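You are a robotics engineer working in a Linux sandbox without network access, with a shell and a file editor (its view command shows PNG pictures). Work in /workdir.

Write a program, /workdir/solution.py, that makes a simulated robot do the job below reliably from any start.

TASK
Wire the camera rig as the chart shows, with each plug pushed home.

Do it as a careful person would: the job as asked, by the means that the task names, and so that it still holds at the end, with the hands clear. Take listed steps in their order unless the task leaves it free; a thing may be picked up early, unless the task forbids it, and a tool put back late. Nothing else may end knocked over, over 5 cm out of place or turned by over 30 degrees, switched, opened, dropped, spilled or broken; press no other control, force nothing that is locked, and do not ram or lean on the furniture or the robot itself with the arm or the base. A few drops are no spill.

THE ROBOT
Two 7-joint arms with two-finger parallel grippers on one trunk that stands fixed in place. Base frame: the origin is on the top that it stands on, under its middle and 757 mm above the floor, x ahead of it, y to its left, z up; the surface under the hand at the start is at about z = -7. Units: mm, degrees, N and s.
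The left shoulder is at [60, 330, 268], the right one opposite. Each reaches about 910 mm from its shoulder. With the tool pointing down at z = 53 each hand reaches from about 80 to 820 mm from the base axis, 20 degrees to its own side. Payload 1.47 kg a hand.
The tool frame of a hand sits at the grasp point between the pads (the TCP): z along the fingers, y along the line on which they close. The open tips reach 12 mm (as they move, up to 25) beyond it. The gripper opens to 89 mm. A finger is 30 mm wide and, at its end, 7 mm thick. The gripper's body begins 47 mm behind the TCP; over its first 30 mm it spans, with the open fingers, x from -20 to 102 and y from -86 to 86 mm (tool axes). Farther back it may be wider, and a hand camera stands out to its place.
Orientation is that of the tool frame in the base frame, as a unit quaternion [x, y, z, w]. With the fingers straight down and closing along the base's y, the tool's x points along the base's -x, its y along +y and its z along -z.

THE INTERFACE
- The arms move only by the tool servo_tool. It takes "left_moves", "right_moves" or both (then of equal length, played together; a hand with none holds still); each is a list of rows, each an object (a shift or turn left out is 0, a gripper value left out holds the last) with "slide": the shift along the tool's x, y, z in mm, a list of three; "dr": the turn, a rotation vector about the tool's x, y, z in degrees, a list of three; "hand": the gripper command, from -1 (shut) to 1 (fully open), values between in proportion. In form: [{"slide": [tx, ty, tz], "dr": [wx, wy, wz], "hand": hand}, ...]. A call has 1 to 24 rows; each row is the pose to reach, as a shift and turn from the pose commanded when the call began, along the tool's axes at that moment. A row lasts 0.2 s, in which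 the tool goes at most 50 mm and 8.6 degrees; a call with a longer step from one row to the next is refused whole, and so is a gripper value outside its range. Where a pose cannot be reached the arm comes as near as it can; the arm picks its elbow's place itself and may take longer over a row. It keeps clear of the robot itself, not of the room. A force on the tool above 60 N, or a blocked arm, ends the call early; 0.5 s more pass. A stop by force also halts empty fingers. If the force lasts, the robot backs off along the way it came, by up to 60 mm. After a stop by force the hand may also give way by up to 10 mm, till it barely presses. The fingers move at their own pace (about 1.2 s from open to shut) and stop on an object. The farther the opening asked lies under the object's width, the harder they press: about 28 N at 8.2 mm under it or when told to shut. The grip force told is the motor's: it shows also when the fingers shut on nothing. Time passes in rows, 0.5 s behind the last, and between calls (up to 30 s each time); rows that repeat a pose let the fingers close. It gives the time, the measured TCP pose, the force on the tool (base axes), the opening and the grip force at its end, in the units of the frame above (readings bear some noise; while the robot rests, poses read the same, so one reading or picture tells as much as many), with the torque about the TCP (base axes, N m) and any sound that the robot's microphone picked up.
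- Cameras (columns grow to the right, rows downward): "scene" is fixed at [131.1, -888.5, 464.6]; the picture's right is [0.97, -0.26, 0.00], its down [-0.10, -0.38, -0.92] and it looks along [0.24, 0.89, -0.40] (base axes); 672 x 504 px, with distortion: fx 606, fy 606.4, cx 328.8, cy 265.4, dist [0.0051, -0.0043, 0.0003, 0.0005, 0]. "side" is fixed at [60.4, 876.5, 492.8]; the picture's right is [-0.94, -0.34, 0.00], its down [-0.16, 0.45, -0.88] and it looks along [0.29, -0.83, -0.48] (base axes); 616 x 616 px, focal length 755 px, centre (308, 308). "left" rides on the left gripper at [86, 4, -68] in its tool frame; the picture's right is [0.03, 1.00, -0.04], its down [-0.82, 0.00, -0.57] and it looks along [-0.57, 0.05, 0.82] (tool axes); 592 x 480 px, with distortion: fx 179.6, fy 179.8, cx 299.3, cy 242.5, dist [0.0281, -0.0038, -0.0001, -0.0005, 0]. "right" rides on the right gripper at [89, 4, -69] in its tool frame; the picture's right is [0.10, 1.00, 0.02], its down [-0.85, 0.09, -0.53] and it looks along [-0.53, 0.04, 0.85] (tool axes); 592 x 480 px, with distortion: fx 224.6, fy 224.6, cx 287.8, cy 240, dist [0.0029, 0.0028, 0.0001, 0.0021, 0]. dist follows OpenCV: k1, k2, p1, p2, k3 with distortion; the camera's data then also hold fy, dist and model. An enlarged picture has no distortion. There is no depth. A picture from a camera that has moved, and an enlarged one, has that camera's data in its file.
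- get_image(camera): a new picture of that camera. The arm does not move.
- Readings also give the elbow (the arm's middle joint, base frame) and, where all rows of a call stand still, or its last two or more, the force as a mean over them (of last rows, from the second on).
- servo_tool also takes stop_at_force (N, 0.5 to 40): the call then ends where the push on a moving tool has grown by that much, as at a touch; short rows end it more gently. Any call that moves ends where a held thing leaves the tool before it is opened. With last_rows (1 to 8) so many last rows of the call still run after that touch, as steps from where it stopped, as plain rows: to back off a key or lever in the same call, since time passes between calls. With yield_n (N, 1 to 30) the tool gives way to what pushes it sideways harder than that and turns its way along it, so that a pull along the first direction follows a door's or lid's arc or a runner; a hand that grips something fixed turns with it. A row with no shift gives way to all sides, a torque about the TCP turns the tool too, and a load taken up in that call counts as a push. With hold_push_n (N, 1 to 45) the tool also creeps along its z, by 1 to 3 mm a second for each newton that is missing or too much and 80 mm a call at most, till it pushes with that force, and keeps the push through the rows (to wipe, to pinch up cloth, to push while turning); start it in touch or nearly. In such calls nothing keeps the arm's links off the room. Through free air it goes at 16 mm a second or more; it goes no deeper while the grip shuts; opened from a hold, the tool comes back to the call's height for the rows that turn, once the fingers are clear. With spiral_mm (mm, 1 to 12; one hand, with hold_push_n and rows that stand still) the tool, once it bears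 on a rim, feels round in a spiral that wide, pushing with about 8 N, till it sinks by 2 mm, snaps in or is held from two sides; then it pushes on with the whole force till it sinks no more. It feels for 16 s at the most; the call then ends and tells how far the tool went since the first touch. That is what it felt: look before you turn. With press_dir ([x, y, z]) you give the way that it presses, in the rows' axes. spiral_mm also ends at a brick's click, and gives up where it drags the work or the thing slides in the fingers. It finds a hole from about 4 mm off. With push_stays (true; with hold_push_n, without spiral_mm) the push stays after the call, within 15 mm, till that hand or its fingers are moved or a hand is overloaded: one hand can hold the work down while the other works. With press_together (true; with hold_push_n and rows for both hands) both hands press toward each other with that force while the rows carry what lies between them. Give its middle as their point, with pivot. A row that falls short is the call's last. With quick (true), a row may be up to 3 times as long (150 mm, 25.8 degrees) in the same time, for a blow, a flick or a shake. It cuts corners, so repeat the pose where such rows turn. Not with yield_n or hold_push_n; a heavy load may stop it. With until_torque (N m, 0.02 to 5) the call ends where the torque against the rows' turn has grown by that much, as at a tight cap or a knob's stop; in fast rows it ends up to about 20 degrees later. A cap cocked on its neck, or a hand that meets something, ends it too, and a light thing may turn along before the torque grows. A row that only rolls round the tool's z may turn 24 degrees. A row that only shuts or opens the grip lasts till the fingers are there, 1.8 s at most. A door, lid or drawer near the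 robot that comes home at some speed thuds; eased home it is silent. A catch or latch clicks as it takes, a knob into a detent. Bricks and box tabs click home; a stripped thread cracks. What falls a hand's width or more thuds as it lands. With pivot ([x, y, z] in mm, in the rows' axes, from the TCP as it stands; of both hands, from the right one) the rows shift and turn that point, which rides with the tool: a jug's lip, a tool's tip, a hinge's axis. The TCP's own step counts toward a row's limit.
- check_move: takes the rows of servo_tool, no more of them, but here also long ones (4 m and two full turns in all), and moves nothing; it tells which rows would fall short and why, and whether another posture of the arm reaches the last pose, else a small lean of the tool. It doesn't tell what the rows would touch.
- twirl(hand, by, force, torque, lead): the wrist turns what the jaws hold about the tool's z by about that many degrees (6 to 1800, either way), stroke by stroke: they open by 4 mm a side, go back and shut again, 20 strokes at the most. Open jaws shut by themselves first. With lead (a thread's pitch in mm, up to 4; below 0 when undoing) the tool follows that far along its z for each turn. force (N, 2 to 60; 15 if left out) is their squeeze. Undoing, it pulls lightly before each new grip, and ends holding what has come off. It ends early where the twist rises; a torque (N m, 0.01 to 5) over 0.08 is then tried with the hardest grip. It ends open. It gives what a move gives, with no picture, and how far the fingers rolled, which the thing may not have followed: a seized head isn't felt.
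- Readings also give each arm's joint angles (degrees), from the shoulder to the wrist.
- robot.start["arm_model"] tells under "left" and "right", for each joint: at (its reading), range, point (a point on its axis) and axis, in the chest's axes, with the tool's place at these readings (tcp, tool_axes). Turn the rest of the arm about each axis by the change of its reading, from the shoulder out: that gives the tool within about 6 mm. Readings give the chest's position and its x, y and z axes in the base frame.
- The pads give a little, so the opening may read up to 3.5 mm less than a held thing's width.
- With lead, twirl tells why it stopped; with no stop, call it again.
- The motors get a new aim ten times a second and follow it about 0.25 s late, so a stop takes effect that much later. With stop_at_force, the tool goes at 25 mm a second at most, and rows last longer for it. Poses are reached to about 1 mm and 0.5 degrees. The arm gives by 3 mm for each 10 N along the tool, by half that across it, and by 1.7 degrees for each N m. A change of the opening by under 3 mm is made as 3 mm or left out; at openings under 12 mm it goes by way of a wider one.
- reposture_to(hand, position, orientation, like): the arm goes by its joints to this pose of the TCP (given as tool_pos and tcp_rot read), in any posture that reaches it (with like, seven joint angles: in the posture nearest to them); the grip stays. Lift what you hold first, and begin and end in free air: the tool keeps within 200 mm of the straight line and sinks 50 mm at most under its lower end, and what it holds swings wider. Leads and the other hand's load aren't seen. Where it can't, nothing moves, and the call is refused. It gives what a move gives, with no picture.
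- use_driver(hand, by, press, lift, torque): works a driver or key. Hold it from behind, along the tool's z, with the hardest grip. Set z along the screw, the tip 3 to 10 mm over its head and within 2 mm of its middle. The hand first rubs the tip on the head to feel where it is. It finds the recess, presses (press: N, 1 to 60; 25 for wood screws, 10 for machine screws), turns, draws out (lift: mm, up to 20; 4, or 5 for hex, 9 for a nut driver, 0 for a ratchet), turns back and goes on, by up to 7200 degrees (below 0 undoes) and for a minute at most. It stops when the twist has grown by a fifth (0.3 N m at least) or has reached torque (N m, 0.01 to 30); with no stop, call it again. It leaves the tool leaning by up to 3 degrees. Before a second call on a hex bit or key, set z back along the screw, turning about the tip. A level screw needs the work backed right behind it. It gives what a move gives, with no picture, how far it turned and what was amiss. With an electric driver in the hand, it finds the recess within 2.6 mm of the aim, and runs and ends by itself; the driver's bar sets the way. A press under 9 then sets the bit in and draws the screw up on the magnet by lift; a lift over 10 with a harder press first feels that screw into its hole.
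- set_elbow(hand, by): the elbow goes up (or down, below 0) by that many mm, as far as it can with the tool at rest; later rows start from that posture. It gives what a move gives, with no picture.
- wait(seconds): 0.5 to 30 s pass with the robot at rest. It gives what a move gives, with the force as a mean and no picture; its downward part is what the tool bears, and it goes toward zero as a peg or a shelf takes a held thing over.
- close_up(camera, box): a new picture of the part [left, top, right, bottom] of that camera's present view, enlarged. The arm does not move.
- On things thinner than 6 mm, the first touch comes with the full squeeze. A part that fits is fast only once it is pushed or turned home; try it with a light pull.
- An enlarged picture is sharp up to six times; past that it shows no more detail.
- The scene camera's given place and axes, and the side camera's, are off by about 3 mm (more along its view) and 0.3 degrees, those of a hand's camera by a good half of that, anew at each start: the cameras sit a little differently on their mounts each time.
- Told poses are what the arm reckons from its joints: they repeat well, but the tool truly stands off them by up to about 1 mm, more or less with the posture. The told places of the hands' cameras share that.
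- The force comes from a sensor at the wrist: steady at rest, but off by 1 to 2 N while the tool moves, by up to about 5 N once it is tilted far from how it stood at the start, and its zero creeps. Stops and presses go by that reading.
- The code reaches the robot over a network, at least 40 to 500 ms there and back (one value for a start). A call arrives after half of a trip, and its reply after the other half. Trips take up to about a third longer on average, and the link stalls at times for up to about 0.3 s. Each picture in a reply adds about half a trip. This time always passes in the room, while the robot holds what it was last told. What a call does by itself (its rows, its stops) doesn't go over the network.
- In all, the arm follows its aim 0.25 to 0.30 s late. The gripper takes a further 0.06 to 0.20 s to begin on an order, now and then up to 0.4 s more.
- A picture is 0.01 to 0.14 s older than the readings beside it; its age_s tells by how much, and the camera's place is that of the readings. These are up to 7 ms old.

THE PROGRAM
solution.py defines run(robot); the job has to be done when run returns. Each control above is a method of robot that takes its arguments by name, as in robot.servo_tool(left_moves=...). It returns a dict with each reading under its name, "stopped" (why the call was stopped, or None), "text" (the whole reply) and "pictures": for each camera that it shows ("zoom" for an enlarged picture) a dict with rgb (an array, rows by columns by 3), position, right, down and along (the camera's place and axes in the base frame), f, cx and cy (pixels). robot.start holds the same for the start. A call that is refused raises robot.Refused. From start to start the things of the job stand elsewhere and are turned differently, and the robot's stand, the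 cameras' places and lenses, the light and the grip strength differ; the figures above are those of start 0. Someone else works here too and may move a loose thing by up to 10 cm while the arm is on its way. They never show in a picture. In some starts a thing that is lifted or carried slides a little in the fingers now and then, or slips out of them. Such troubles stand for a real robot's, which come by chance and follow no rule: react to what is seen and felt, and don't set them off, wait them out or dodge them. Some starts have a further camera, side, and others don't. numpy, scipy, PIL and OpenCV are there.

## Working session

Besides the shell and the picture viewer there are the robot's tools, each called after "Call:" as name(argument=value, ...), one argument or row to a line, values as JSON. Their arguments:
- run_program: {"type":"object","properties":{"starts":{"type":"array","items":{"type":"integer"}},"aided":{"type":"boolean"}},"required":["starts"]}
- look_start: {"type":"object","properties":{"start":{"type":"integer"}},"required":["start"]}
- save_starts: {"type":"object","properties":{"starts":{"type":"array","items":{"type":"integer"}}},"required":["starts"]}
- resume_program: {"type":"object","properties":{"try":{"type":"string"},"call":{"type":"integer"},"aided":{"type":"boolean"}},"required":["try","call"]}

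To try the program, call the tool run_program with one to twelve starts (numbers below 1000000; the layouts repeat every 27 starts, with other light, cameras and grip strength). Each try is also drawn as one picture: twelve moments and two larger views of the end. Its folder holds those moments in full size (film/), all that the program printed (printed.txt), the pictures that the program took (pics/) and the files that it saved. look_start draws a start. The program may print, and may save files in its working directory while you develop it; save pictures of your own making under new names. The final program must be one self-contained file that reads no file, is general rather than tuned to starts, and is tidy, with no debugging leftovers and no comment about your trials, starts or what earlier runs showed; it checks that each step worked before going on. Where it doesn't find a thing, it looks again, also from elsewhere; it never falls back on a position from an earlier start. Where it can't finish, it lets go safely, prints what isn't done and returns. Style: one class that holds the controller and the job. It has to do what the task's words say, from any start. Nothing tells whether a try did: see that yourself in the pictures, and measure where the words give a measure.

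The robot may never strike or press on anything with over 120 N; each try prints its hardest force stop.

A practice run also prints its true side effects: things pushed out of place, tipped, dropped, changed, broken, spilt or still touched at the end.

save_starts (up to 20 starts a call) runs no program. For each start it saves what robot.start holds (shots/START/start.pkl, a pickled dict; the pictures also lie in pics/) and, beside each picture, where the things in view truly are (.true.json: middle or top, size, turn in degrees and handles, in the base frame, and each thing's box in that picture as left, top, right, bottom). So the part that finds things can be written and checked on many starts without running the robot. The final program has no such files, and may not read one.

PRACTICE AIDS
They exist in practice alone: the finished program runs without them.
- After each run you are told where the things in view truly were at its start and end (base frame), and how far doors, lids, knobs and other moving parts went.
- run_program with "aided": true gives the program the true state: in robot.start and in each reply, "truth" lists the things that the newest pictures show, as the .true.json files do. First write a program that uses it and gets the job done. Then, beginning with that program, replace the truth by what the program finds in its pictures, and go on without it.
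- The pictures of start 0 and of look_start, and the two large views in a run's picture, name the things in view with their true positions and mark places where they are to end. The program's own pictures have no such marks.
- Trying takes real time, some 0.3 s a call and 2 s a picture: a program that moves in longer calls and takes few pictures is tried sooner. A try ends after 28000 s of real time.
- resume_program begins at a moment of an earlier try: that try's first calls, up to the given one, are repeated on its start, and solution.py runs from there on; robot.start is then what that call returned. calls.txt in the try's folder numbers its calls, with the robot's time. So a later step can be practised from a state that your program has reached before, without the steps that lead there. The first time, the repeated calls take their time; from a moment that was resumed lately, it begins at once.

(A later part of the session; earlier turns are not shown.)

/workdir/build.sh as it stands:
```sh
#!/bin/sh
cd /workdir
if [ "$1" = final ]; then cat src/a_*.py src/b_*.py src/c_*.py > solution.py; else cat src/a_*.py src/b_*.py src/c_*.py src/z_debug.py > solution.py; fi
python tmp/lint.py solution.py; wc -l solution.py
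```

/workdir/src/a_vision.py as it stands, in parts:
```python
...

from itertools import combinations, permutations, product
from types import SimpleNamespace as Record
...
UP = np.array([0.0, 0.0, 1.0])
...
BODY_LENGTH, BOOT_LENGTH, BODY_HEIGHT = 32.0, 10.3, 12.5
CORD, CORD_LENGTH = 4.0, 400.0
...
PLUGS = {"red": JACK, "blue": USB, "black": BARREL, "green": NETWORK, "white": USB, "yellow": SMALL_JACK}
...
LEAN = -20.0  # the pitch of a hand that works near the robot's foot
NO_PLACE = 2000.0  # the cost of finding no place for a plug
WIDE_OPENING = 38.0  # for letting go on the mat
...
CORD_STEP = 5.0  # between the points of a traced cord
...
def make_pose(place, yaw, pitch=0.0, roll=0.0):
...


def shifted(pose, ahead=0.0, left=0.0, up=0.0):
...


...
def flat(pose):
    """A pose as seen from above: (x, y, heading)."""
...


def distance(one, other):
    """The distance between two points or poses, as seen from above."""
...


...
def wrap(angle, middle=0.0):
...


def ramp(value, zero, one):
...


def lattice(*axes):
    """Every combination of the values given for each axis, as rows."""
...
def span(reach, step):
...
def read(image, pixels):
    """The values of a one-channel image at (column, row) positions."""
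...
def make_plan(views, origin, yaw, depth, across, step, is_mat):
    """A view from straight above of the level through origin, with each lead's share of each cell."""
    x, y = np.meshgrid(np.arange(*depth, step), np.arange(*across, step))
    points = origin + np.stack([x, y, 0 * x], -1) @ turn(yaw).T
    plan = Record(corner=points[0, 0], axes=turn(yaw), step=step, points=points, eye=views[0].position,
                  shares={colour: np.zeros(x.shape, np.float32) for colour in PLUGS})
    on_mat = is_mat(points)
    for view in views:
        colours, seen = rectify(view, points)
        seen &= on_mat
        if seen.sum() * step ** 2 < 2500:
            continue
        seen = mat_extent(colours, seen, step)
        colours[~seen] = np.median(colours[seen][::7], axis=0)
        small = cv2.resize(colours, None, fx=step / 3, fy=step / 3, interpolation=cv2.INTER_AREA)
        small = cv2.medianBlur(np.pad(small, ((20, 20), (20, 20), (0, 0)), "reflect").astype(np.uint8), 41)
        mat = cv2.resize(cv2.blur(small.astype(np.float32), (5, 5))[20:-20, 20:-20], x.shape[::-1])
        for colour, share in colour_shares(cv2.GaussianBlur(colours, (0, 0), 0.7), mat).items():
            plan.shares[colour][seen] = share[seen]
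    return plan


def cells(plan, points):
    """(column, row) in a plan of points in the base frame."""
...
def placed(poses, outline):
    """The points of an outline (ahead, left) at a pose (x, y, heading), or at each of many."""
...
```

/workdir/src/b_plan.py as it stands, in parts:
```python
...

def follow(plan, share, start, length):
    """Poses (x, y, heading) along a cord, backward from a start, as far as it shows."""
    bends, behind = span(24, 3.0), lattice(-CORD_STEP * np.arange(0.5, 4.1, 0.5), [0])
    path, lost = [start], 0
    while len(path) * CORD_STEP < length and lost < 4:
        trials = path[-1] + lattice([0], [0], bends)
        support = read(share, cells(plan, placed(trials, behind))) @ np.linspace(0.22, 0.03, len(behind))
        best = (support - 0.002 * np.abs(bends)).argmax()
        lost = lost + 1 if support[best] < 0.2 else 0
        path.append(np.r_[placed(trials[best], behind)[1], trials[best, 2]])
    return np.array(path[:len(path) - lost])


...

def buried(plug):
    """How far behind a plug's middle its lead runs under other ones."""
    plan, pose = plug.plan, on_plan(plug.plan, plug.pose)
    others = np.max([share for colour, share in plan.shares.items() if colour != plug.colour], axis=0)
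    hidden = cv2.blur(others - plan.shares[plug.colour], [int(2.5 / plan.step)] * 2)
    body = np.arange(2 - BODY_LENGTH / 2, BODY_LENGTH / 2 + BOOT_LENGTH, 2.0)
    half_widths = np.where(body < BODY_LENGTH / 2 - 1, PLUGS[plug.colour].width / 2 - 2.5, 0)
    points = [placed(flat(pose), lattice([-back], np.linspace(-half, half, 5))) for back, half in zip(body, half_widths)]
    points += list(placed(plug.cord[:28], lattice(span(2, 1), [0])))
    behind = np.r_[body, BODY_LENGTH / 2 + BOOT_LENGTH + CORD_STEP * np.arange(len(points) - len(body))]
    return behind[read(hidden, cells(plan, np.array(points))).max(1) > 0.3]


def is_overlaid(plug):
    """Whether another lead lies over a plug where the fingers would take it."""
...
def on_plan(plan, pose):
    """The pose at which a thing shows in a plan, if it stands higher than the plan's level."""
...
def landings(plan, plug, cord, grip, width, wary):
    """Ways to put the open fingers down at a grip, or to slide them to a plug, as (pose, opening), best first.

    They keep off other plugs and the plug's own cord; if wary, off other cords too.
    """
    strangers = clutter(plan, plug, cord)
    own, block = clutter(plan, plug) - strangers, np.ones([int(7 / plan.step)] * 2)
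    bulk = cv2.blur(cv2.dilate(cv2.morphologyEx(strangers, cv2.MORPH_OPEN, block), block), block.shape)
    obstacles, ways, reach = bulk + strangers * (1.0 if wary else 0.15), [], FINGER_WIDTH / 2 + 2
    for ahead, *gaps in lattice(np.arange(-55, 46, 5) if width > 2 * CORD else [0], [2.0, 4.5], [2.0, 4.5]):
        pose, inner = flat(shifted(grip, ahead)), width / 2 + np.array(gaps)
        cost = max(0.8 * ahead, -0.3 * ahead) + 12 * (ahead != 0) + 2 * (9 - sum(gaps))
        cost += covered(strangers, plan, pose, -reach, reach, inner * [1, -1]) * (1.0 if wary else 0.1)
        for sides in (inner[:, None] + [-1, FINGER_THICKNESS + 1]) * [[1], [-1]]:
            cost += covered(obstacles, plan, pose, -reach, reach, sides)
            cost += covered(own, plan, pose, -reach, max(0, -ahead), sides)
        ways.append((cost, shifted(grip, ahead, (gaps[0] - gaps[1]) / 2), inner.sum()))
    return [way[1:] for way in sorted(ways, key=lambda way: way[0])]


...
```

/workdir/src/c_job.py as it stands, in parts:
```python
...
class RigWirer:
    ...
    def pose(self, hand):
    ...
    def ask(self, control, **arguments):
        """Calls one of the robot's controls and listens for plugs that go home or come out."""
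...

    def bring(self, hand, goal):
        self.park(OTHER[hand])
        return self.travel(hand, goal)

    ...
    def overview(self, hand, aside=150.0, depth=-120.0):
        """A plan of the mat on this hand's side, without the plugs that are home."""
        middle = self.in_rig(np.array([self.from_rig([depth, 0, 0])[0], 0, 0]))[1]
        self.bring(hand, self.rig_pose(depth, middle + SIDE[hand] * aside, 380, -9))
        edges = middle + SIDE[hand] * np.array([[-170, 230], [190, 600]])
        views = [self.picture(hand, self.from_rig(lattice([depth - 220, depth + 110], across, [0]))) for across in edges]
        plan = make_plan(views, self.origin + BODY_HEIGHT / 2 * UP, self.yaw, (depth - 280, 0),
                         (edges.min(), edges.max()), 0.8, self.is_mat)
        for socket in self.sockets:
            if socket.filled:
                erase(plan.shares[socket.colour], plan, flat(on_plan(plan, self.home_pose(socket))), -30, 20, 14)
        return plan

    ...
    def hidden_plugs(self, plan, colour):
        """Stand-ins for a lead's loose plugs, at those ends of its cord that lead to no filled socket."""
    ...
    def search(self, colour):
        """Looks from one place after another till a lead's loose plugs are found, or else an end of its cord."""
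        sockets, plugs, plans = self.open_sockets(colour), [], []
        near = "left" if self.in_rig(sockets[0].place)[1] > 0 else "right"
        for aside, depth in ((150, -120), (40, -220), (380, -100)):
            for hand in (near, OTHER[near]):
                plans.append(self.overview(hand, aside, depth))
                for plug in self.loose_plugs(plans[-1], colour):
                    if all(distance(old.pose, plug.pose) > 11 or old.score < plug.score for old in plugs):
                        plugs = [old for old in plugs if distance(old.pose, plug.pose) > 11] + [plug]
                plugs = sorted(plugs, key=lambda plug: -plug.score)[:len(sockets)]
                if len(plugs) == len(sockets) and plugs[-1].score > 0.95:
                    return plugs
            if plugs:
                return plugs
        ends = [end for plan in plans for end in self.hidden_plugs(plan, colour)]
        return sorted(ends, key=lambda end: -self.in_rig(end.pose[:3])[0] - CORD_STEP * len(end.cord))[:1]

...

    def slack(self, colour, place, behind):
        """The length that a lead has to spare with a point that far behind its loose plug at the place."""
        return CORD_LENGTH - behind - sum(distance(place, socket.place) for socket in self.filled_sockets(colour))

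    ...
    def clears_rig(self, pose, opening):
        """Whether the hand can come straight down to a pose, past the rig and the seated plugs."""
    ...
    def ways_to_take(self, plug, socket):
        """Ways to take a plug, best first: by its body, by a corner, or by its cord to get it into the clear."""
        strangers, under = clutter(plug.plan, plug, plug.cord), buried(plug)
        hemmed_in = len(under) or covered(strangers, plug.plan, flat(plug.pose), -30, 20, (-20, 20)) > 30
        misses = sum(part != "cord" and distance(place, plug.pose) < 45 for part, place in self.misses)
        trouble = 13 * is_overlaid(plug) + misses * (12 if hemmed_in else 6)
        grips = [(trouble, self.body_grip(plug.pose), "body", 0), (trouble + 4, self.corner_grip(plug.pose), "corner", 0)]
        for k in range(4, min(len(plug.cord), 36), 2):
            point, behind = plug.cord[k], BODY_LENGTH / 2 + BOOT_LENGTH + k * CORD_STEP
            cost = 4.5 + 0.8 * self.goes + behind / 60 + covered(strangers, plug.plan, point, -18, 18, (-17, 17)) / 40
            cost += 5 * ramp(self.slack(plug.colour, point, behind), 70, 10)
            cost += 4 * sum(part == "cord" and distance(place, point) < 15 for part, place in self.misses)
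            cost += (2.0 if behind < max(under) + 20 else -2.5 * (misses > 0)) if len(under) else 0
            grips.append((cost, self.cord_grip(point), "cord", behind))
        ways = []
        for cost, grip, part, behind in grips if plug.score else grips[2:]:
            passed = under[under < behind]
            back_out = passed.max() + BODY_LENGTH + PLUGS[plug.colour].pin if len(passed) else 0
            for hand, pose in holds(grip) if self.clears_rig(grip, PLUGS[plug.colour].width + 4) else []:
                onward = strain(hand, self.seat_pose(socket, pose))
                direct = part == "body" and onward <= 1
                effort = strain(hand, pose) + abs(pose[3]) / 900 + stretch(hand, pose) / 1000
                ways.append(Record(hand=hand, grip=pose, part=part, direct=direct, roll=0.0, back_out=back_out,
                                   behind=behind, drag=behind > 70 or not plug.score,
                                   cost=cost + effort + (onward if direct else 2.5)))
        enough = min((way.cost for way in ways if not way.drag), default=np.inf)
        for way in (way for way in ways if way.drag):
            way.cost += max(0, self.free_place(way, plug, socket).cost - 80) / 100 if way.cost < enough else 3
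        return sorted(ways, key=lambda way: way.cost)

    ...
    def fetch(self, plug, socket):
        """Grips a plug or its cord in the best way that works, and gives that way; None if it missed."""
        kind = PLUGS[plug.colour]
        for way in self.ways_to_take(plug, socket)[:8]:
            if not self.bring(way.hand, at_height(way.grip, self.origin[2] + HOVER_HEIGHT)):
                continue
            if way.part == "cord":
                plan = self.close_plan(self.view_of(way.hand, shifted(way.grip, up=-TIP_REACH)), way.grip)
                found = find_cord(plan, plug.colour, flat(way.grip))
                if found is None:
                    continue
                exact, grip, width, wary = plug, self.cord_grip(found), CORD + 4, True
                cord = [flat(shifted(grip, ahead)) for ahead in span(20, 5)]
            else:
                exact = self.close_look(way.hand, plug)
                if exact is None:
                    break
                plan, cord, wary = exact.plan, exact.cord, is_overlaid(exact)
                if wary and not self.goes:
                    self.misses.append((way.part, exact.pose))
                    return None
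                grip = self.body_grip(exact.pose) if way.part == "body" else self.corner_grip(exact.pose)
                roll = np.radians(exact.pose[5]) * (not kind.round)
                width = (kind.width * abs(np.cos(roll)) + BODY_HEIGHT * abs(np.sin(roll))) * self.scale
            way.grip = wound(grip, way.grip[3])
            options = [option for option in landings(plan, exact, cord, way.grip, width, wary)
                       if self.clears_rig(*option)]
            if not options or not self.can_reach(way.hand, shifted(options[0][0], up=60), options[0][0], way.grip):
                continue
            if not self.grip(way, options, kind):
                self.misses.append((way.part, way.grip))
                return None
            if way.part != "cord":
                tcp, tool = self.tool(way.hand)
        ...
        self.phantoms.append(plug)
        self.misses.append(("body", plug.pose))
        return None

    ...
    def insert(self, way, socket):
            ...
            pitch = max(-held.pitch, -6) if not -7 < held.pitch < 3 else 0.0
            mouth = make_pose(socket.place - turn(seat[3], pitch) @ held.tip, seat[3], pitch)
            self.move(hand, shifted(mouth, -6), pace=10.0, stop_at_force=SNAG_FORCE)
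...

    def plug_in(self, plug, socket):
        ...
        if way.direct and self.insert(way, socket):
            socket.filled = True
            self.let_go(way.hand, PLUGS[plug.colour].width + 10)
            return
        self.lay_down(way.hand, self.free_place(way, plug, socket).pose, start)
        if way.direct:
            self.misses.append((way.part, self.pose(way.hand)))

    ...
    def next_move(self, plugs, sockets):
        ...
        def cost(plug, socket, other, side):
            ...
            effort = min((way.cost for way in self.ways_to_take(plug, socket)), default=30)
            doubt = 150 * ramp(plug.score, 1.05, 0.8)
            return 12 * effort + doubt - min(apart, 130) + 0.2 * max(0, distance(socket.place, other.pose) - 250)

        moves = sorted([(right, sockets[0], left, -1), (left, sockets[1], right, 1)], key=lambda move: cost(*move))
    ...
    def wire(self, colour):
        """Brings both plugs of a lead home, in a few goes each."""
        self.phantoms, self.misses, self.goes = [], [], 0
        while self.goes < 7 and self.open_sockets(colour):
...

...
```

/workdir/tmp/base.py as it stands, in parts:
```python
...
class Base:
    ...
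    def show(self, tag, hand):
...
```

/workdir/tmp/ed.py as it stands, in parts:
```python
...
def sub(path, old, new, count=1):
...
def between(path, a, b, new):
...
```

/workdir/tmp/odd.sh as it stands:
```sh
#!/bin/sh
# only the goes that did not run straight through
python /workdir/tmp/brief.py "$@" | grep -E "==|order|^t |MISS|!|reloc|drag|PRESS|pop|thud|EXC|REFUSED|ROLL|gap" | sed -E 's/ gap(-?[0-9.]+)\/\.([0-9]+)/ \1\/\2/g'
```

```bash
cd /workdir && cat > tmp/sp4.py <<'E'
import re,sys,numpy as np
np.set_printoptions(precision=1,suppress=True,linewidth=200)
R={}
PIN=dict(red=29.2,blu=9,bla=9.5,gre=13,whi=9,yel=13.5)
num=lambda s:np.array([float(a) for a in s.replace(',',' ').split()])
for run in sys.argv[1:]:
    L=open(run+'/log.txt').read().split('\n')
    yaw=np.radians(float(re.search(r'yaw=(\S+)',[l for l in L if 'END' in l][0])[1])); ax=np.array([np.cos(yaw),np.sin(yaw),0])
    P=None
    for l in L:
        if '> wire' in l: col=l.split('[')[-1][:3]
        if '> plug_in' in l: sock=num(re.search(r'place=\[(.*?)\]',l)[1])
        if '< look_in_hand {' in l:
            tip=num(re.search(r'tip=\[(.*?)\]',l)[1]); pitch=float(re.search(r'pitch=(\S+)\}',l)[1]); P=[] if -7<pitch<3 else None; sp=0
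        if '   . ' in l and P is not None:
            P.append(num(re.search(r'\[([^\[]*?)\] F',l)[1])); sp|='hold_push' in l
        if '< push' in l and P:
            e=lambda p:(p-sock)@ax+tip[0]
            R.setdefault(col,[]).append((e(P[1]),f"{e(P[1]):.1f}/{e(P[-1])-PIN[col]:.0f}"+('s' if sp else '')+('' if 'True' in l else 'FAIL'))); P=None
for c in sorted(R): print(c,*[s for _,s in sorted(R[c])])
E
python tmp/sp4.py runs/016* runs/012*
```

```text
bla -0.7/-2s -0.6/-2s -0.3/-3sFAIL -0.1/-2s 0.2/-3s 0.3/-2s 0.3/-2s 0.3/-1s 0.4/-1s 0.5/-3s 0.5/7sFAIL 0.6/-1s 0.7/-2s 0.7/-1s 0.9/-1s 1.0/-1s 1.0/-0s 1.2/-2s 1.2/-0s 1.6/-1s 1.6/-0s 1.8/-1s 1.8/-0s 2.2/-2s 2.3/-0s 2.5/-0s 2.8/-0s 3.0/-1s 3.1/1s 3.4/-0s 3.7/-0
blu -0.9/-2s -0.3/-1s 0.3/-1s 0.4/-2s 0.4/-2s 0.5/-2s 0.5/-0s 0.6/-1s 0.7/-2s 0.8/0s 0.8/-0s 1.0/-1s 1.1/-0s 1.1/-1s 1.4/-1s 1.5/-1s 1.7/-1s 2.0/-0s 2.1/0s 2.4/-1s 2.4/0s 2.5/-0s 2.5/1s 2.6/-1s 2.6/-0s 2.9/1s 2.9/0s
gre -0.6/-2s 1.5/-2s 1.7/-1s 1.8/-1s 1.8/-0s 1.8/-1s 1.9/-2s 2.1/-1s 2.3/-1s 2.3/-2s 2.6/-1 2.9/-0s 2.9/-1s 3.1/-0s 3.1/-0s 3.1/-2s 3.2/-1 3.3/-1s 3.4/-1 3.4/-1 3.4/0 3.6/-1 3.7/0 3.8/0 3.8/-1 3.9/-1 4.0/0s 4.5/-2 4.5/1 4.6/-4
red 0.6/-1s 2.1/4s 2.6/-1s 3.1/-22sFAIL 3.5/1s 3.7/-1 3.9/-1 3.9/0 3.9/2s 4.0/-2 4.0/-1 4.2/-2 4.2/-0 4.2/1 4.3/1 4.4/-0 4.5/0 4.5/-1 4.5/0 4.5/-0 4.6/1 4.7/-1 4.9/-1 4.9/-0 5.0/1 5.0/-1 5.1/1 5.2/-2 5.3/0 5.4/-0
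whi -1.4/-2s -0.7/-0s -0.4/-1s -0.4/-1s 0.1/-1s 0.1/-2s 0.2/-2s 0.3/-0s 0.3/-1s 0.4/-2s 0.5/-2s 0.5/-1s 0.6/-2s 0.6/-1s 0.6/-1s 1.0/-2s 1.0/-0s 1.2/-1s 1.3/-0s 1.5/0s 1.6/-1s 1.6/-1s 1.7/-1s 2.0/-2s 2.1/-1s 2.2/0s 2.5/-0s 2.5/6sFAIL 2.7/-2s 2.8/-1s 3.0/6sFAIL 3.1/5s
yel -0.2/-1s 0.6/-1s 0.7/-1s 0.7/-2s 0.9/-2s 0.9/-1s 1.0/-2s 1.2/1s 1.3/-0s 1.5/-0s 2.0/-0s 2.2/-1s 2.3/-2s 2.3/-1s 2.5/-1s 2.8/-1s 2.8/-1s 3.0/-0s 3.1/0s 3.4/-1s 3.5/0s 3.6/0 3.6/-0s 3.6/0s 3.7/-0 3.8/0 4.0/-2s 4.2/0s 4.2/2 4.5/-1
```

```bash
cd /workdir && ls runs/016_start16 runs/016_start16/film | head -40; tmp/odd.sh runs/016_start16 | sed -E 's/( -?[0-9.]+\/[0-9]+){10,}//' | cut -c1-220 | head -50
```

```text
runs/016_start16:
calls.txt
ev.pkl
film
film.png
log.txt
pics
printed.txt
solution.py

runs/016_start16/film:
00_0s.png
01_38s.png
02_89s.png
03_139s.png
04_237s.png
05_338s.png
06_544s.png
07_753s.png
08_933s.png
09_1094s.png
10_1352s.png
11_1572s.png
== runs/016_start16
< choose_order [black, green, white, red, blue, yellow]
170 whi(453,50,25) 1.31>USB 2 L2@0 L-cord-reloc
307 blu(351,455,59) 0.58>USB 1 c.72 MISS
319 blu(351,453,59) 0.59>USB 1 c.71 L158@0 L-out !carry !insert !carry !carry
345 blu(375,309,31) 1.18>USB 1 c.68(z6,p-17,r-18)T(z7,p-16) L147@0 !grip MISS
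360 blu(374,310,32) 1.16>USB 1 L20@-0 !grip MISS
374 blu(372,308,33) 1.17>USB 1 L30@0 !grip MISS
386 blu(370,306,34) 1.22>USB 1 L137@0 !grip MISS
398 blu(368,306,34) 1.31>USB 1 L-cord-drag
442 yel(428,-266,-36) 1.30>LOAD CEL c.84 R H(0,0,1).90 P(4,0,0) snap
491 blu(350,288,33) 1.29>USB 1 c.73(z5,p-14,r-12)T(z5,p-13) L213@0 !grip MISS
505 blu(349,288,32) 1.23>USB 1 c.78(z4,p-13,r-14)T(z6,p-12) L238@0 !slip !grip MISS
519 blu(348,287,31) 1.19>USB 1 L215@-0 !grip MISS
531 blu(347,286,30) 1.17>USB 1 L262@-0 !grip MISS
543 blu(348,286,31) 1.14>USB 1 L167@0 !grip MISS
555 blu(349,285,30) 1.18>USB 1 L90@0 !grip MISS
567 blu(348,286,30) 1.16>USB 1 L223@-0 !grip MISS
603 blu(346,286,31) 1.14>USB 1 c.73(z4,p-12,r-15)T(z5,p-11) L304@0 !grip MISS
617 blu(346,287,32) 1.16>USB 1 c.70(z5,p-11,r-19)T(z5,p-10) L296@0 !grip MISS
631 blu(345,288,34) 1.18>USB 1 L281@0 !grip MISS
643 blu(346,288,34) 1.14>USB 1 L243@-0 !grip MISS
655 blu(346,288,34) 1.14>USB 1 L56@-0 !grip MISS
667 blu(346,288,33) 1.14>USB 1 L122@0 !grip MISS
679 blu(346,289,33) 1.14>USB 1 L272@-0 !grip MISS
715 blu(345,290,35) 1.13>USB 1 c.75(z4,p-10,r-18)T(z5,p-9) L341@0 !grip MISS
729 blu(346,289,33) 1.15>USB 1 c.70(z5,p-10,r-19)T(z5,p-9) L310@0 !grip MISS
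743 blu(345,289,34) 1.14>USB 1 L281@0 !grip MISS
755 blu(346,289,35) 1.13>USB 1 L64@0 !grip MISS
767 blu(346,288,35) 1.15>USB 1 L239@-0 !grip MISS
779 blu(345,288,36) 1.14>USB 1 L124@-0 !grip MISS
791 blu(345,288,35) 1.13>USB 1 c.64(z4,p-11,r-16)T(z5,p-10) L352@0 !grip MISS
t 1572 ])} real 1866 cpu 43
```

```bash
cd /workdir && cat tmp/show.py | head -60; grep -n "search\|> plug_in" runs/016_start16/log.txt | cut -c1-250 | sed -n 15,50p
```

```text
exec(open('/workdir/tmp/dev.py').read())
# usage: show.py out cols w h run:call[mode],...   modes: p plan, l labels, f fit, r raw
out,cols,w,h=sys.argv[1],*map(int,sys.argv[2:5]); ims=[]
for a in sys.argv[5:]:
    k,cs=a.split(':'); run=rundir(k); E=events(run)
    for c in cs.split(','):
        mode=c[-1]; n=int(c[:-1])
        if mode=='r':
            n=min(picmap(run),key=lambda c:abs(c-n)); f=picmap(run)[n]; im=cv2.imread(f); im=np.clip(im*min(2.2,90/im.mean()),0,255).astype(np.uint8)
            if 'scene' not in f and 'side' not in f: im=im[::-1,::-1].copy()
        elif mode in 'fg':
            e=min((e for e in E if e['tag']=='fit'),key=lambda e:abs(e['call']-n)); n=e['call']
            im=drawfit(full(run,e['views'][-(mode=='g')]),e['kind'],e['scale'],e['fit'])[::-1,::-1].copy()
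        else:
            e=min((e for e in E if e['tag']=='plan' and (e['where']=='overview')==(mode in 'pl')),key=lambda e:abs(e['call']-n)); n=e['call']
            plan,V=replan(run,e); P=[p for c in PLUGS for p in find_plugs(plan,c,e['rig'].scale)]
            im=drawplan(plan,P if mode in 'pc' else (),V if mode in 'pc' else None)
            if mode=='l':
                for p in P:
                    for q in cells(plan,trace_cord(p)): cv2.circle(im,tuple(q.astype(int).tolist()),1,(255,255,0),-1)
            for L in E:
                if L['tag']=='landing' and L['call']==e['call']:
                    _,pose,op=L['way'][:3]
                    for s in(-1,1):
                        q=cells(plan,placed(pose[[0,1,3]],np.array([[-15.5,s*op/2],[15.5,s*op/2],[15.5,s*(op/2+7)],[-15.5,s*(op/2+7)]])))
                        cv2.polylines(im,[q.astype(np.int32)],True,(0,128,255),1)
            im=up(im)
        s=min(w/im.shape[1],h/im.shape[0]); cv2.putText(im,f'{k}:{n}',(3,int(16/s)),0,0.55/s,(0,255,255),max(1,int(1.3/s))); ims.append(im)
sheet('/workdir/tmp/'+out+'.png',ims,cols,w,h)
258:[212 433] < search [{colour=red pose=[384.6 186. 4. 3.4 0. 0. ] score=1.33}, {colour=red pose=[384.4 268.4 4. -0.1 0. 0. ] score=1.33}]
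259:[212 433] > plug_in [{colour=red pose=[384.4 268.4 4. -0.1 0. 0. ] score=1.33}, {name=STOP BUTTON colour=red place=[434.1 497. 30.8] filled=False}]
296:[244 491] < search [{colour=red pose=[406.6 202.1 4. -32.3 0. 0. ] score=1.33}]
297:[244 491] > plug_in [{colour=red pose=[406.6 202.1 4. -32.3 0. 0. ] score=1.33}, {name=STOP colour=red place=[463.6 210.3 31.2] filled=False}]
337:[280 548] < search [{colour=blue pose=[332.9 539.2 4. 18.9 0. 0. ] score=1.10}, {colour=blue pose=[348.4 458.6 4. 3.8 0. 0. ] score=0.92}]
338:[280 548] > plug_in [{colour=blue pose=[332.9 539.2 4. 18.9 0. 0. ] score=1.10}, {name=CAMERA A colour=blue place=[444.6 402.5 30.5] filled=False}]
368:[307 620] < search [{colour=blue pose=[351.4 454.6 4. 59.4 0. 0. ] score=0.58}]
369:[307 620] > plug_in [{colour=blue pose=[351.4 454.6 4. 59.4 0. 0. ] score=0.58}, {name=USB 1 colour=blue place=[468. 169.7 31.1] filled=False}]
379:[319 641] < search [{colour=blue pose=[350.6 452.6 4. 59.1 0. 0. ] score=0.59}]
380:[319 641] > plug_in [{colour=blue pose=[350.6 452.6 4. 59.1 0. 0. ] score=0.59}, {name=USB 1 colour=blue place=[468. 169.7 31.1] filled=False}]
413:[345 705] < search [{colour=blue pose=[374.8 309.2 4. 31.4 0. 0. ] score=1.18}]
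414:[345 705] > plug_in [{colour=blue pose=[374.8 309.2 4. 31.4 0. 0. ] score=1.18}, {name=USB 1 colour=blue place=[468. 169.7 31.1] filled=False}]
430:[360 729] < search [{colour=blue pose=[374.2 310.1 4. 32.4 0. 0. ] score=1.16}]
431:[360 729] > plug_in [{colour=blue pose=[374.2 310.1 4. 32.4 0. 0. ] score=1.16}, {name=USB 1 colour=blue place=[468. 169.7 31.1] filled=False}]
445:[374 763] < search [{colour=blue pose=[371.9 308. 4. 33.2 0. 0. ] score=1.17}]
446:[374 763] > plug_in [{colour=blue pose=[371.9 308. 4. 33.2 0. 0. ] score=1.17}, {name=USB 1 colour=blue place=[468. 169.7 31.1] filled=False}]
461:[386 787] < search [{colour=blue pose=[369.5 305.9 4. 33.6 0. 0. ] score=1.22}]
462:[386 787] > plug_in [{colour=blue pose=[369.5 305.9 4. 33.6 0. 0. ] score=1.22}, {name=USB 1 colour=blue place=[468. 169.7 31.1] filled=False}]
475:[398 810] < search [{colour=blue pose=[368.3 305.5 4. 33.9 0. 0. ] score=1.31}]
476:[398 810] > plug_in [{colour=blue pose=[368.3 305.5 4. 33.9 0. 0. ] score=1.31}, {name=USB 1 colour=blue place=[468. 169.7 31.1] filled=False}]
497:[415 847] < search [{colour=yellow pose=[ 434.9 -300.4 4. 47.5 0. 0. ] score=1.33}, {colour=yellow pose=[ 454.2 -250.4 4. 11.2 0. 0. ] score=1.32}]
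498:[415 847] > plug_in [{colour=yellow pose=[ 454.2 -250.4 4. 11.2 0. 0. ] score=1.32}, {name=FORCE colour=yellow place=[485. 7.6 30.9] filled=False}]
530:[442 914] < search [{colour=yellow pose=[ 428. -265.7 4. -36.2 0. 0. ] score=1.30}]
531:[442 914] > plug_in [{colour=yellow pose=[ 428. -265.7 4. -36.2 0. 0. ] score=1.30}, {name=LOAD CELL colour=yellow place=[ 515.5 -278.6 31.1] filled=False}]
602:[491 994] < search [{colour=blue pose=[350.2 288.3 4. 32.6 0. 0. ] score=1.29}]
603:[491 994] > plug_in [{colour=blue pose=[350.2 288.3 4. 32.6 0. 0. ] score=1.29}, {name=USB 1 colour=blue place=[468. 169.7 31.1] filled=False}]
618:[505 1018] < search [{colour=blue pose=[348.6 287.6 4. 31.6 0. 0. ] score=1.23}]
619:[505 1018] > plug_in [{colour=blue pose=[348.6 287.6 4. 31.6 0. 0. ] score=1.23}, {name=USB 1 colour=blue place=[468. 169.7 31.1] filled=False}]
634:[519 1041] < search [{colour=blue pose=[348.4 287. 4. 31.1 0. 0. ] score=1.19}]
635:[519 1041] > plug_in [{colour=blue pose=[348.4 287. 4. 31.1 0. 0. ] score=1.19}, {name=USB 1 colour=blue place=[468. 169.7 31.1] filled=False}]
647:[531 1064] < search [{colour=blue pose=[346.6 286.3 4. 29.8 0. 0. ] score=1.17}]
648:[531 1064] > plug_in [{colour=blue pose=[346.6 286.3 4. 29.8 0. 0. ] score=1.17}, {name=USB 1 colour=blue place=[468. 169.7 31.1] filled=False}]
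662:[543 1082] < search [{colour=blue pose=[347.6 286.2 4. 30.8 0. 0. ] score=1.14}]
663:[543 1082] > plug_in [{colour=blue pose=[347.6 286.2 4. 30.8 0. 0. ] score=1.14}, {name=USB 1 colour=blue place=[468. 169.7 31.1] filled=False}]
688:[555 1105] < search [{colour=blue pose=[348.6 285.4 4. 30.2 0. 0. ] score=1.18}]
689:[555 1105] > plug_in [{colour=blue pose=[348.6 285.4 4. 30.2 0. 0. ] score=1.18}, {name=USB 1 colour=blue place=[468. 169.7 31.1] filled=False}]
```

```bash
cd /workdir && python tmp/show.py a 3 560 400 016.16:212p,244p,280p,307p,345p,491p,493c,603p,605c
```

```text
(no output)
```

View /workdir/tmp/a.png

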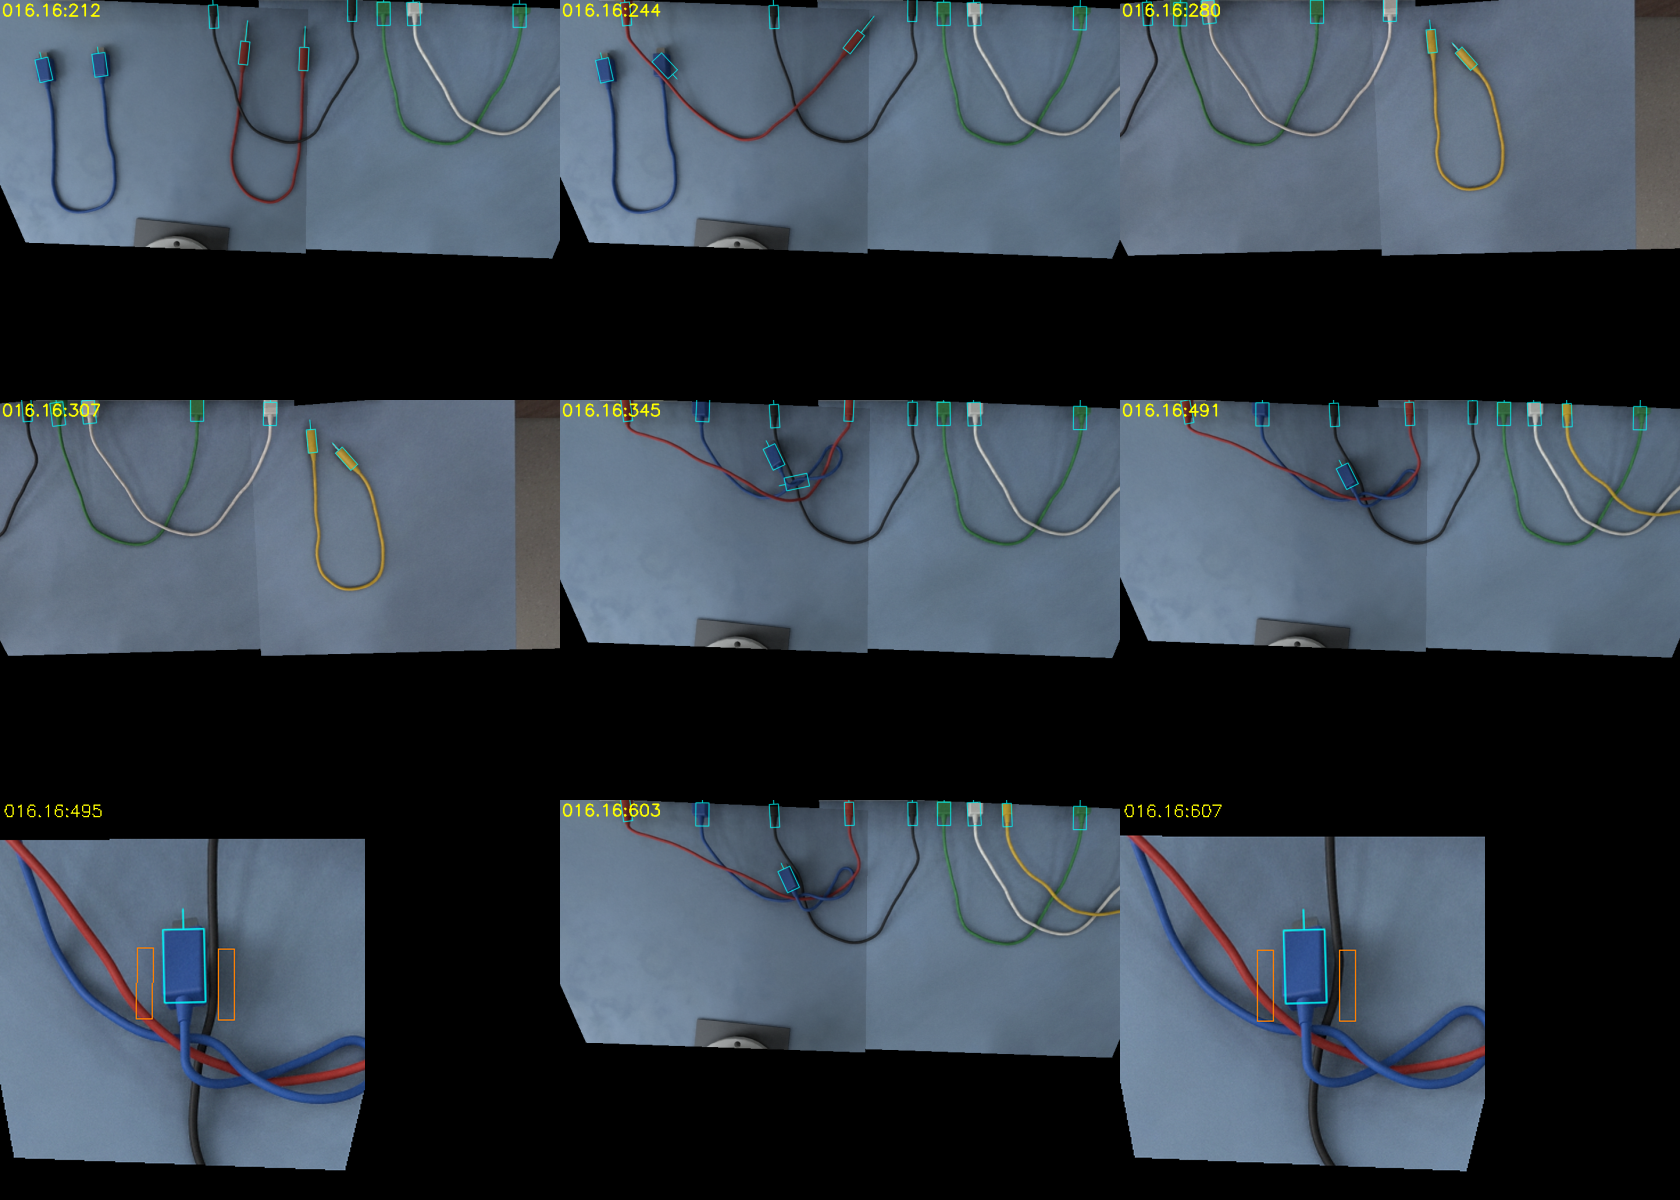

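```bash
cd /workdir && cp -r src tmp/src_016 && for d in runs/008* runs/009* runs/010* runs/012* runs/016*; do awk -v d=$d '/> wire/{c=$NF} /   \. /{if ($0 ~ / w [0-9.]+ (2[0-9]|3[0-9]|1[0-9])\.[0-9] /){match($0,/ w [0-9.]+/); w=substr($0,RSTART,RLENGTH)}} /> plug_in/{w=""} /< grip False/{printf "%s%s%s; ", $1,c,w} END{print d}' $d/log.txt; done | grep ';' | cut -c1-500; cat tmp/ed.py
```

```text
[306[red] w 3.2; runs/008_start0
[216[white] w 7.2; [228[white]; [424[blue] w 5.6; runs/008_start2
[233[red] w 6.8; runs/009_start2
[477[black] w 0.0; [662[black] w 0.0; runs/009_start4
[120[white]; [138[white] w 6.4; runs/009_start5
[284[black] w 0.0; [358[blue] w 6.7; runs/009_start8
[291[white]; runs/010_start13
[56[green]; [70[green]; [200[white]; [214[white]; [244[white]; [258[white]; [342[black]; [361[black]; [396[black]; [412[black]; [567[blue]; runs/010_start14
[377[blue]; [587[blue]; [602[blue] w 0.0; [619[blue] w 0.0; [701[blue] w 2.7; [734[blue]; [753[blue]; [777[blue]; [799[blue]; [824[blue]; [841[blue]; [905[blue] w 6.8; [927[blue]; [967[blue] w 0.0; runs/012_start16
[357[blue] w 20.7; [370[blue]; [383[blue]; [395[blue]; [502[blue] w 20.7; [516[blue] w 20.7; [528[blue]; [540[blue]; [552[blue]; [564[blue]; [576[blue]; [614[blue] w 21.8; [628[blue] w 21.1; [640[blue]; [652[blue]; [664[blue]; [676[blue]; [688[blue]; [726[blue] w 20.7; [740[blue] w 21.1; [752[blue]; [764[blue]; [776[blue]; [788[blue]; [802[blue] w 20.1; runs/016_start16
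[121[white]; runs/016_start26
A,B,C,Z='/workdir/src/a_vision.py','/workdir/src/b_plan.py','/workdir/src/c_job.py','/workdir/src/z_debug.py'
def sub(path, old, new, count=1):
    s=open(path).read()
    assert s.count(old)>=1, old
    open(path,'w').write(s.replace(old,new,count))
def between(path, a, b, new):
    s=open(path).read(); i=s.index(a); j=s.index(b,i) if b else len(s)
    open(path,'w').write(s[:i]+new+s[j:])
```

```bash
cd /workdir && cat > tmp/e1.py <<'E'
exec(open('/workdir/tmp/ed.py').read())
between(B,'def follow(','def buried(','''def follow(plan, colour, start, length):
    """Poses (x, y, heading) along a cord, backward from a start and under other leads, as far as it shows."""
    bends, behind = span(24, 3.0), lattice(-CORD_STEP * np.arange(0.5, 4.1, 0.5), [0])
    path, lost, shown = [start], 0, 1
    while len(path) * CORD_STEP < length and lost < 4:
        trials = path[-1] + lattice([0], [0], bends)
        own, any_lead = (read(image, cells(plan, placed(trials, behind))) @ np.linspace(0.22, 0.03, len(behind))
                         for image in (plan.ridges[colour], plan.leads))
        best = (own + 0.35 * (any_lead - own) * (own.max() < 0.4) - 0.002 * np.abs(bends)).argmax()
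        path.append(np.r_[placed(trials[best], behind)[1], trials[best, 2]])
        if own[best] > 0.2:
            lost, shown = 0, len(path)
        else:
            lost += 0.3 if any_lead[best] > 0.5 else 1
    return np.array(path[:shown])


def trace_cord(plug):
    """Poses (x, y, heading toward the plug) along the half of a cord that is next to a plug."""
    start = shifted(on_plan(plug.plan, plug.pose), -BODY_LENGTH / 2 - BOOT_LENGTH)
    return follow(plug.plan, plug.colour, flat(start), CORD_LENGTH / 2)


def cord_ends(plan, colour):
    """The two ends of the longest run of a cord in a plan, as stand-ins for plugs that don't show."""
    ridge, longest, about = plan.ridges[colour], [], [0, 0, 180]
    seeds = plan.points[ridge > 0.7][:, :2]
    for seed in seeds[::len(seeds) // 30 + 1]:
        trials = np.r_[seed, 0] + lattice([0], [0], np.arange(0, 180, 6))
        start = trials[read(ridge, cells(plan, placed(trials, lattice(span(14, 2), [0])))).sum(1).argmax()]
        run = np.vstack([follow(plan, colour, start + about, CORD_LENGTH)[:0:-1] - about,
                         follow(plan, colour, start, CORD_LENGTH)])
        longest = max(longest, run, key=len)
    runs = (longest, longest[::-1] + about) if len(longest) > 15 else ()
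    return [Record(colour=colour, pose=make_pose([*run[0, :2], plan.corner[2]], wrap(run[0, 2])), score=0.0,
                   plan=plan, cord=run[5:45]) for run in runs]


''')
sub(A,'''            plan.shares[colour][seen] = share[seen]
    return plan
''','''            plan.shares[colour][seen] = share[seen]
    plan.ridges = {colour: cv2.GaussianBlur(share, (0, 0), 1.0 / step) for colour, share in plan.shares.items()}
    plan.leads = np.max(list(plan.ridges.values()), axis=0)
    return plan
''')
sub(B,"inner * [1, -1]) * (1.0 if wary else 0.1)","inner * [1, -1]) * (1.0 if wary else 0.3)")
sub(C,'''    def bring(self, hand, goal):
''','''    def unwind(self, hand):
        """Gives a raised arm its plain posture again if its upper joints have wound against each other."""
        joints = list(self.reading[f"{hand}_joint angles"])
        if max(abs(joints[0]), abs(joints[2])) > 100:
            with suppress(self.robot.Refused):
                self.reading = self.ask("reposture_to", hand=hand, position=list(self.reading[f"{hand}_tool_pos"]),
                                        orientation=list(self.reading[f"{hand}_tcp_rot"]), like=[0, 0, 0] + joints[3:])

    def bring(self, hand, goal):
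''')
sub(A,"from itertools","from contextlib import suppress\nfrom itertools")
sub(C,'''aside, 380, -9))
''','''aside, 380, -9))
        self.unwind(hand)
''')
sub(C,'''            if plugs:
                return plugs
        ends = [end for plan in plans for end in self.hidden_plugs(plan, colour)]
        return sorted(''','''            if len(plugs) == len(sockets) and plugs[-1].score > 0.8:
                return plugs
        ends = [end for plan in plans if not plugs for end in self.hidden_plugs(plan, colour)]
        return plugs or sorted(''')
sub(C,'''            doubt = 150 * ramp(plug.score, 1.05, 0.8)
            return 12 * effort + doubt - min(apart, 130) + 0.2 * max(0, distance(socket.place, other.pose) - 250)
''','''            doubt = (50 if is_overlaid(plug) else 150) * ramp(plug.score, 1.05, 0.8)
            drag = 0.2 * max(0, distance(socket.place, other.pose) - 250)
            return 12 * effort + doubt + drag - min(apart, 2 * apart, 130)
''')
sub(C,"self.phantoms, self.misses, self.goes = [], [], 0","self.phantoms, self.goes = [], 0")
sub(C,'''    def slack(self''','''    def missed(self, colour, place, by_cord=False):
        """How often a lead's plug, or its cord, could not be taken near a place."""
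        return sum(miss.colour == colour and (miss.part == "cord") == by_cord
                   and distance(miss.place, place) < (15 if by_cord else 45) for miss in self.misses)

    def note_miss(self, plug, part, place):
        self.misses.append(Record(colour=plug.colour, part=part, place=place))

    def slack(self''')
sub(C,'''misses = sum(part != "cord" and distance(place, plug.pose) < 45 for part, place in self.misses)''','misses = self.missed(plug.colour, plug.pose)')
sub(C,'''4 * sum(part == "cord" and distance(place, point) < 15 for part, place in self.misses)''','4 * self.missed(plug.colour, point, by_cord=True)')
sub(C,'self.misses.append((way.part, exact.pose))','self.note_miss(plug, way.part, exact.pose)')
sub(C,'self.misses.append((way.part, way.grip))','self.note_miss(plug, way.part, way.grip)')
sub(C,'self.misses.append(("body", plug.pose))','self.note_miss(plug, "body", plug.pose)')
sub(C,'self.misses.append((way.part, self.pose(way.hand)))','self.note_miss(plug, way.part, self.pose(way.hand))')
sub(C,'''            socket.filled = True
''','''            socket.filled = True
            self.misses = [miss for miss in self.misses if miss.colour != plug.colour]
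''')
sub(C,'''        kind = PLUGS[plug.colour]
        for way in self.ways''','''        kind, misses = PLUGS[plug.colour], self.missed(plug.colour, plug.pose)
        for way in self.ways''')
sub(C,'''landings(plan, exact, cord, way.grip, width, wary)
                       if self.clears_rig(*option)]
''','''landings(plan, exact, cord, way.grip, width, wary or misses % 2)
                       if self.clears_rig(*option)]
            options = options[misses // 2:] or options
''')
sub(C,"mouth = make_pose(socket.place - turn","mouth = make_pose(socket.place + SAG * UP - turn")
sub(A,"NO_PLACE =","SAG = 0.5  # of a hand that feels its way ahead\nNO_PLACE =")
E
python tmp/e1.py; ./build.sh; grep -n "def replan" -A12 tmp/dev.py; head -12 tmp/dev.py
```

```text
long line 339 121
long line 603 121
long line 737 121
long line 738 121
long line 955 121
long line 1113 122
1569 solution.py
50:def replan(run,e):
51-    V=[full(run,v) for v in e['views']]; return make_plan(V,*e['args'],jobof(e['rig']).is_mat),V
52-import functools
53-@functools.lru_cache(None)
54-def picmap(run):
55-    F=sorted((f for f in glob.glob(run+'/pics/*.png') if not os.path.basename(f).startswith('000') and f.split('_')[-1] in('zoom.png','left.png','right.png')),key=lambda f:int(os.path.basename(f).split('_')[0]))
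56-    C=[int(l.split()[0]) for l in open(run+'/calls.txt') if 'close_up' in l or 'get_image' in l]
57-    if len(F)!=len(C): print('picture count',len(F),len(C))
58-    return dict(zip(C,F))
59-def full(run,v):
60-    v=Record(**vars(v)); v.rgb=cv2.imread(picmap(run)[v.call])[:,:,::-1].copy(); return v
import sys,time,glob,os,pickle,json; sys.path.insert(0,'/workdir/tmp'); sys.path.insert(0,'/workdir/src')
import numpy as np, cv2
from sheet import sheet
np.set_printoptions(precision=2,suppress=True,linewidth=200)
for f in sorted(glob.glob('/workdir/src/[a-c]_*.py')): exec(compile(open(f).read(),f,'exec'))
BGR={'red':(0,0,255),'blue':(255,80,0),'black':(200,0,200),'green':(0,220,0),'white':(255,255,255),'yellow':(0,230,255)}
def old(e):
    v=e['view']; return Record(rgb=v['rgb'],position=v['pos'],axes=v['axes'],focal=np.diag(v['K'])[:2],centre=v['K'][:2,2],dist=v['dist'],tcp=e['pose'][0],tool=e['pose'][1])
def olddata(run): return pickle.load(open(run+'/data.pkl','rb'))
def up(im): return np.ascontiguousarray(im.transpose(1,0,2)[::-1,::-1])
def drawplan(plan,plugs=(),labels=False):
    im=np.clip(plan.rgb[:,:,::-1]*(110/plan.rgb.mean()),0,255).astype(np.uint8).copy()
```

```bash
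cd /workdir && python tmp/show.py a 3 620 330 016.16:276l,303l,345l,491l,603l 012.16:377l,587l,701l,777l 016.25:230l 016.24:260l 010.14:200l
```

```text
(no output)
```

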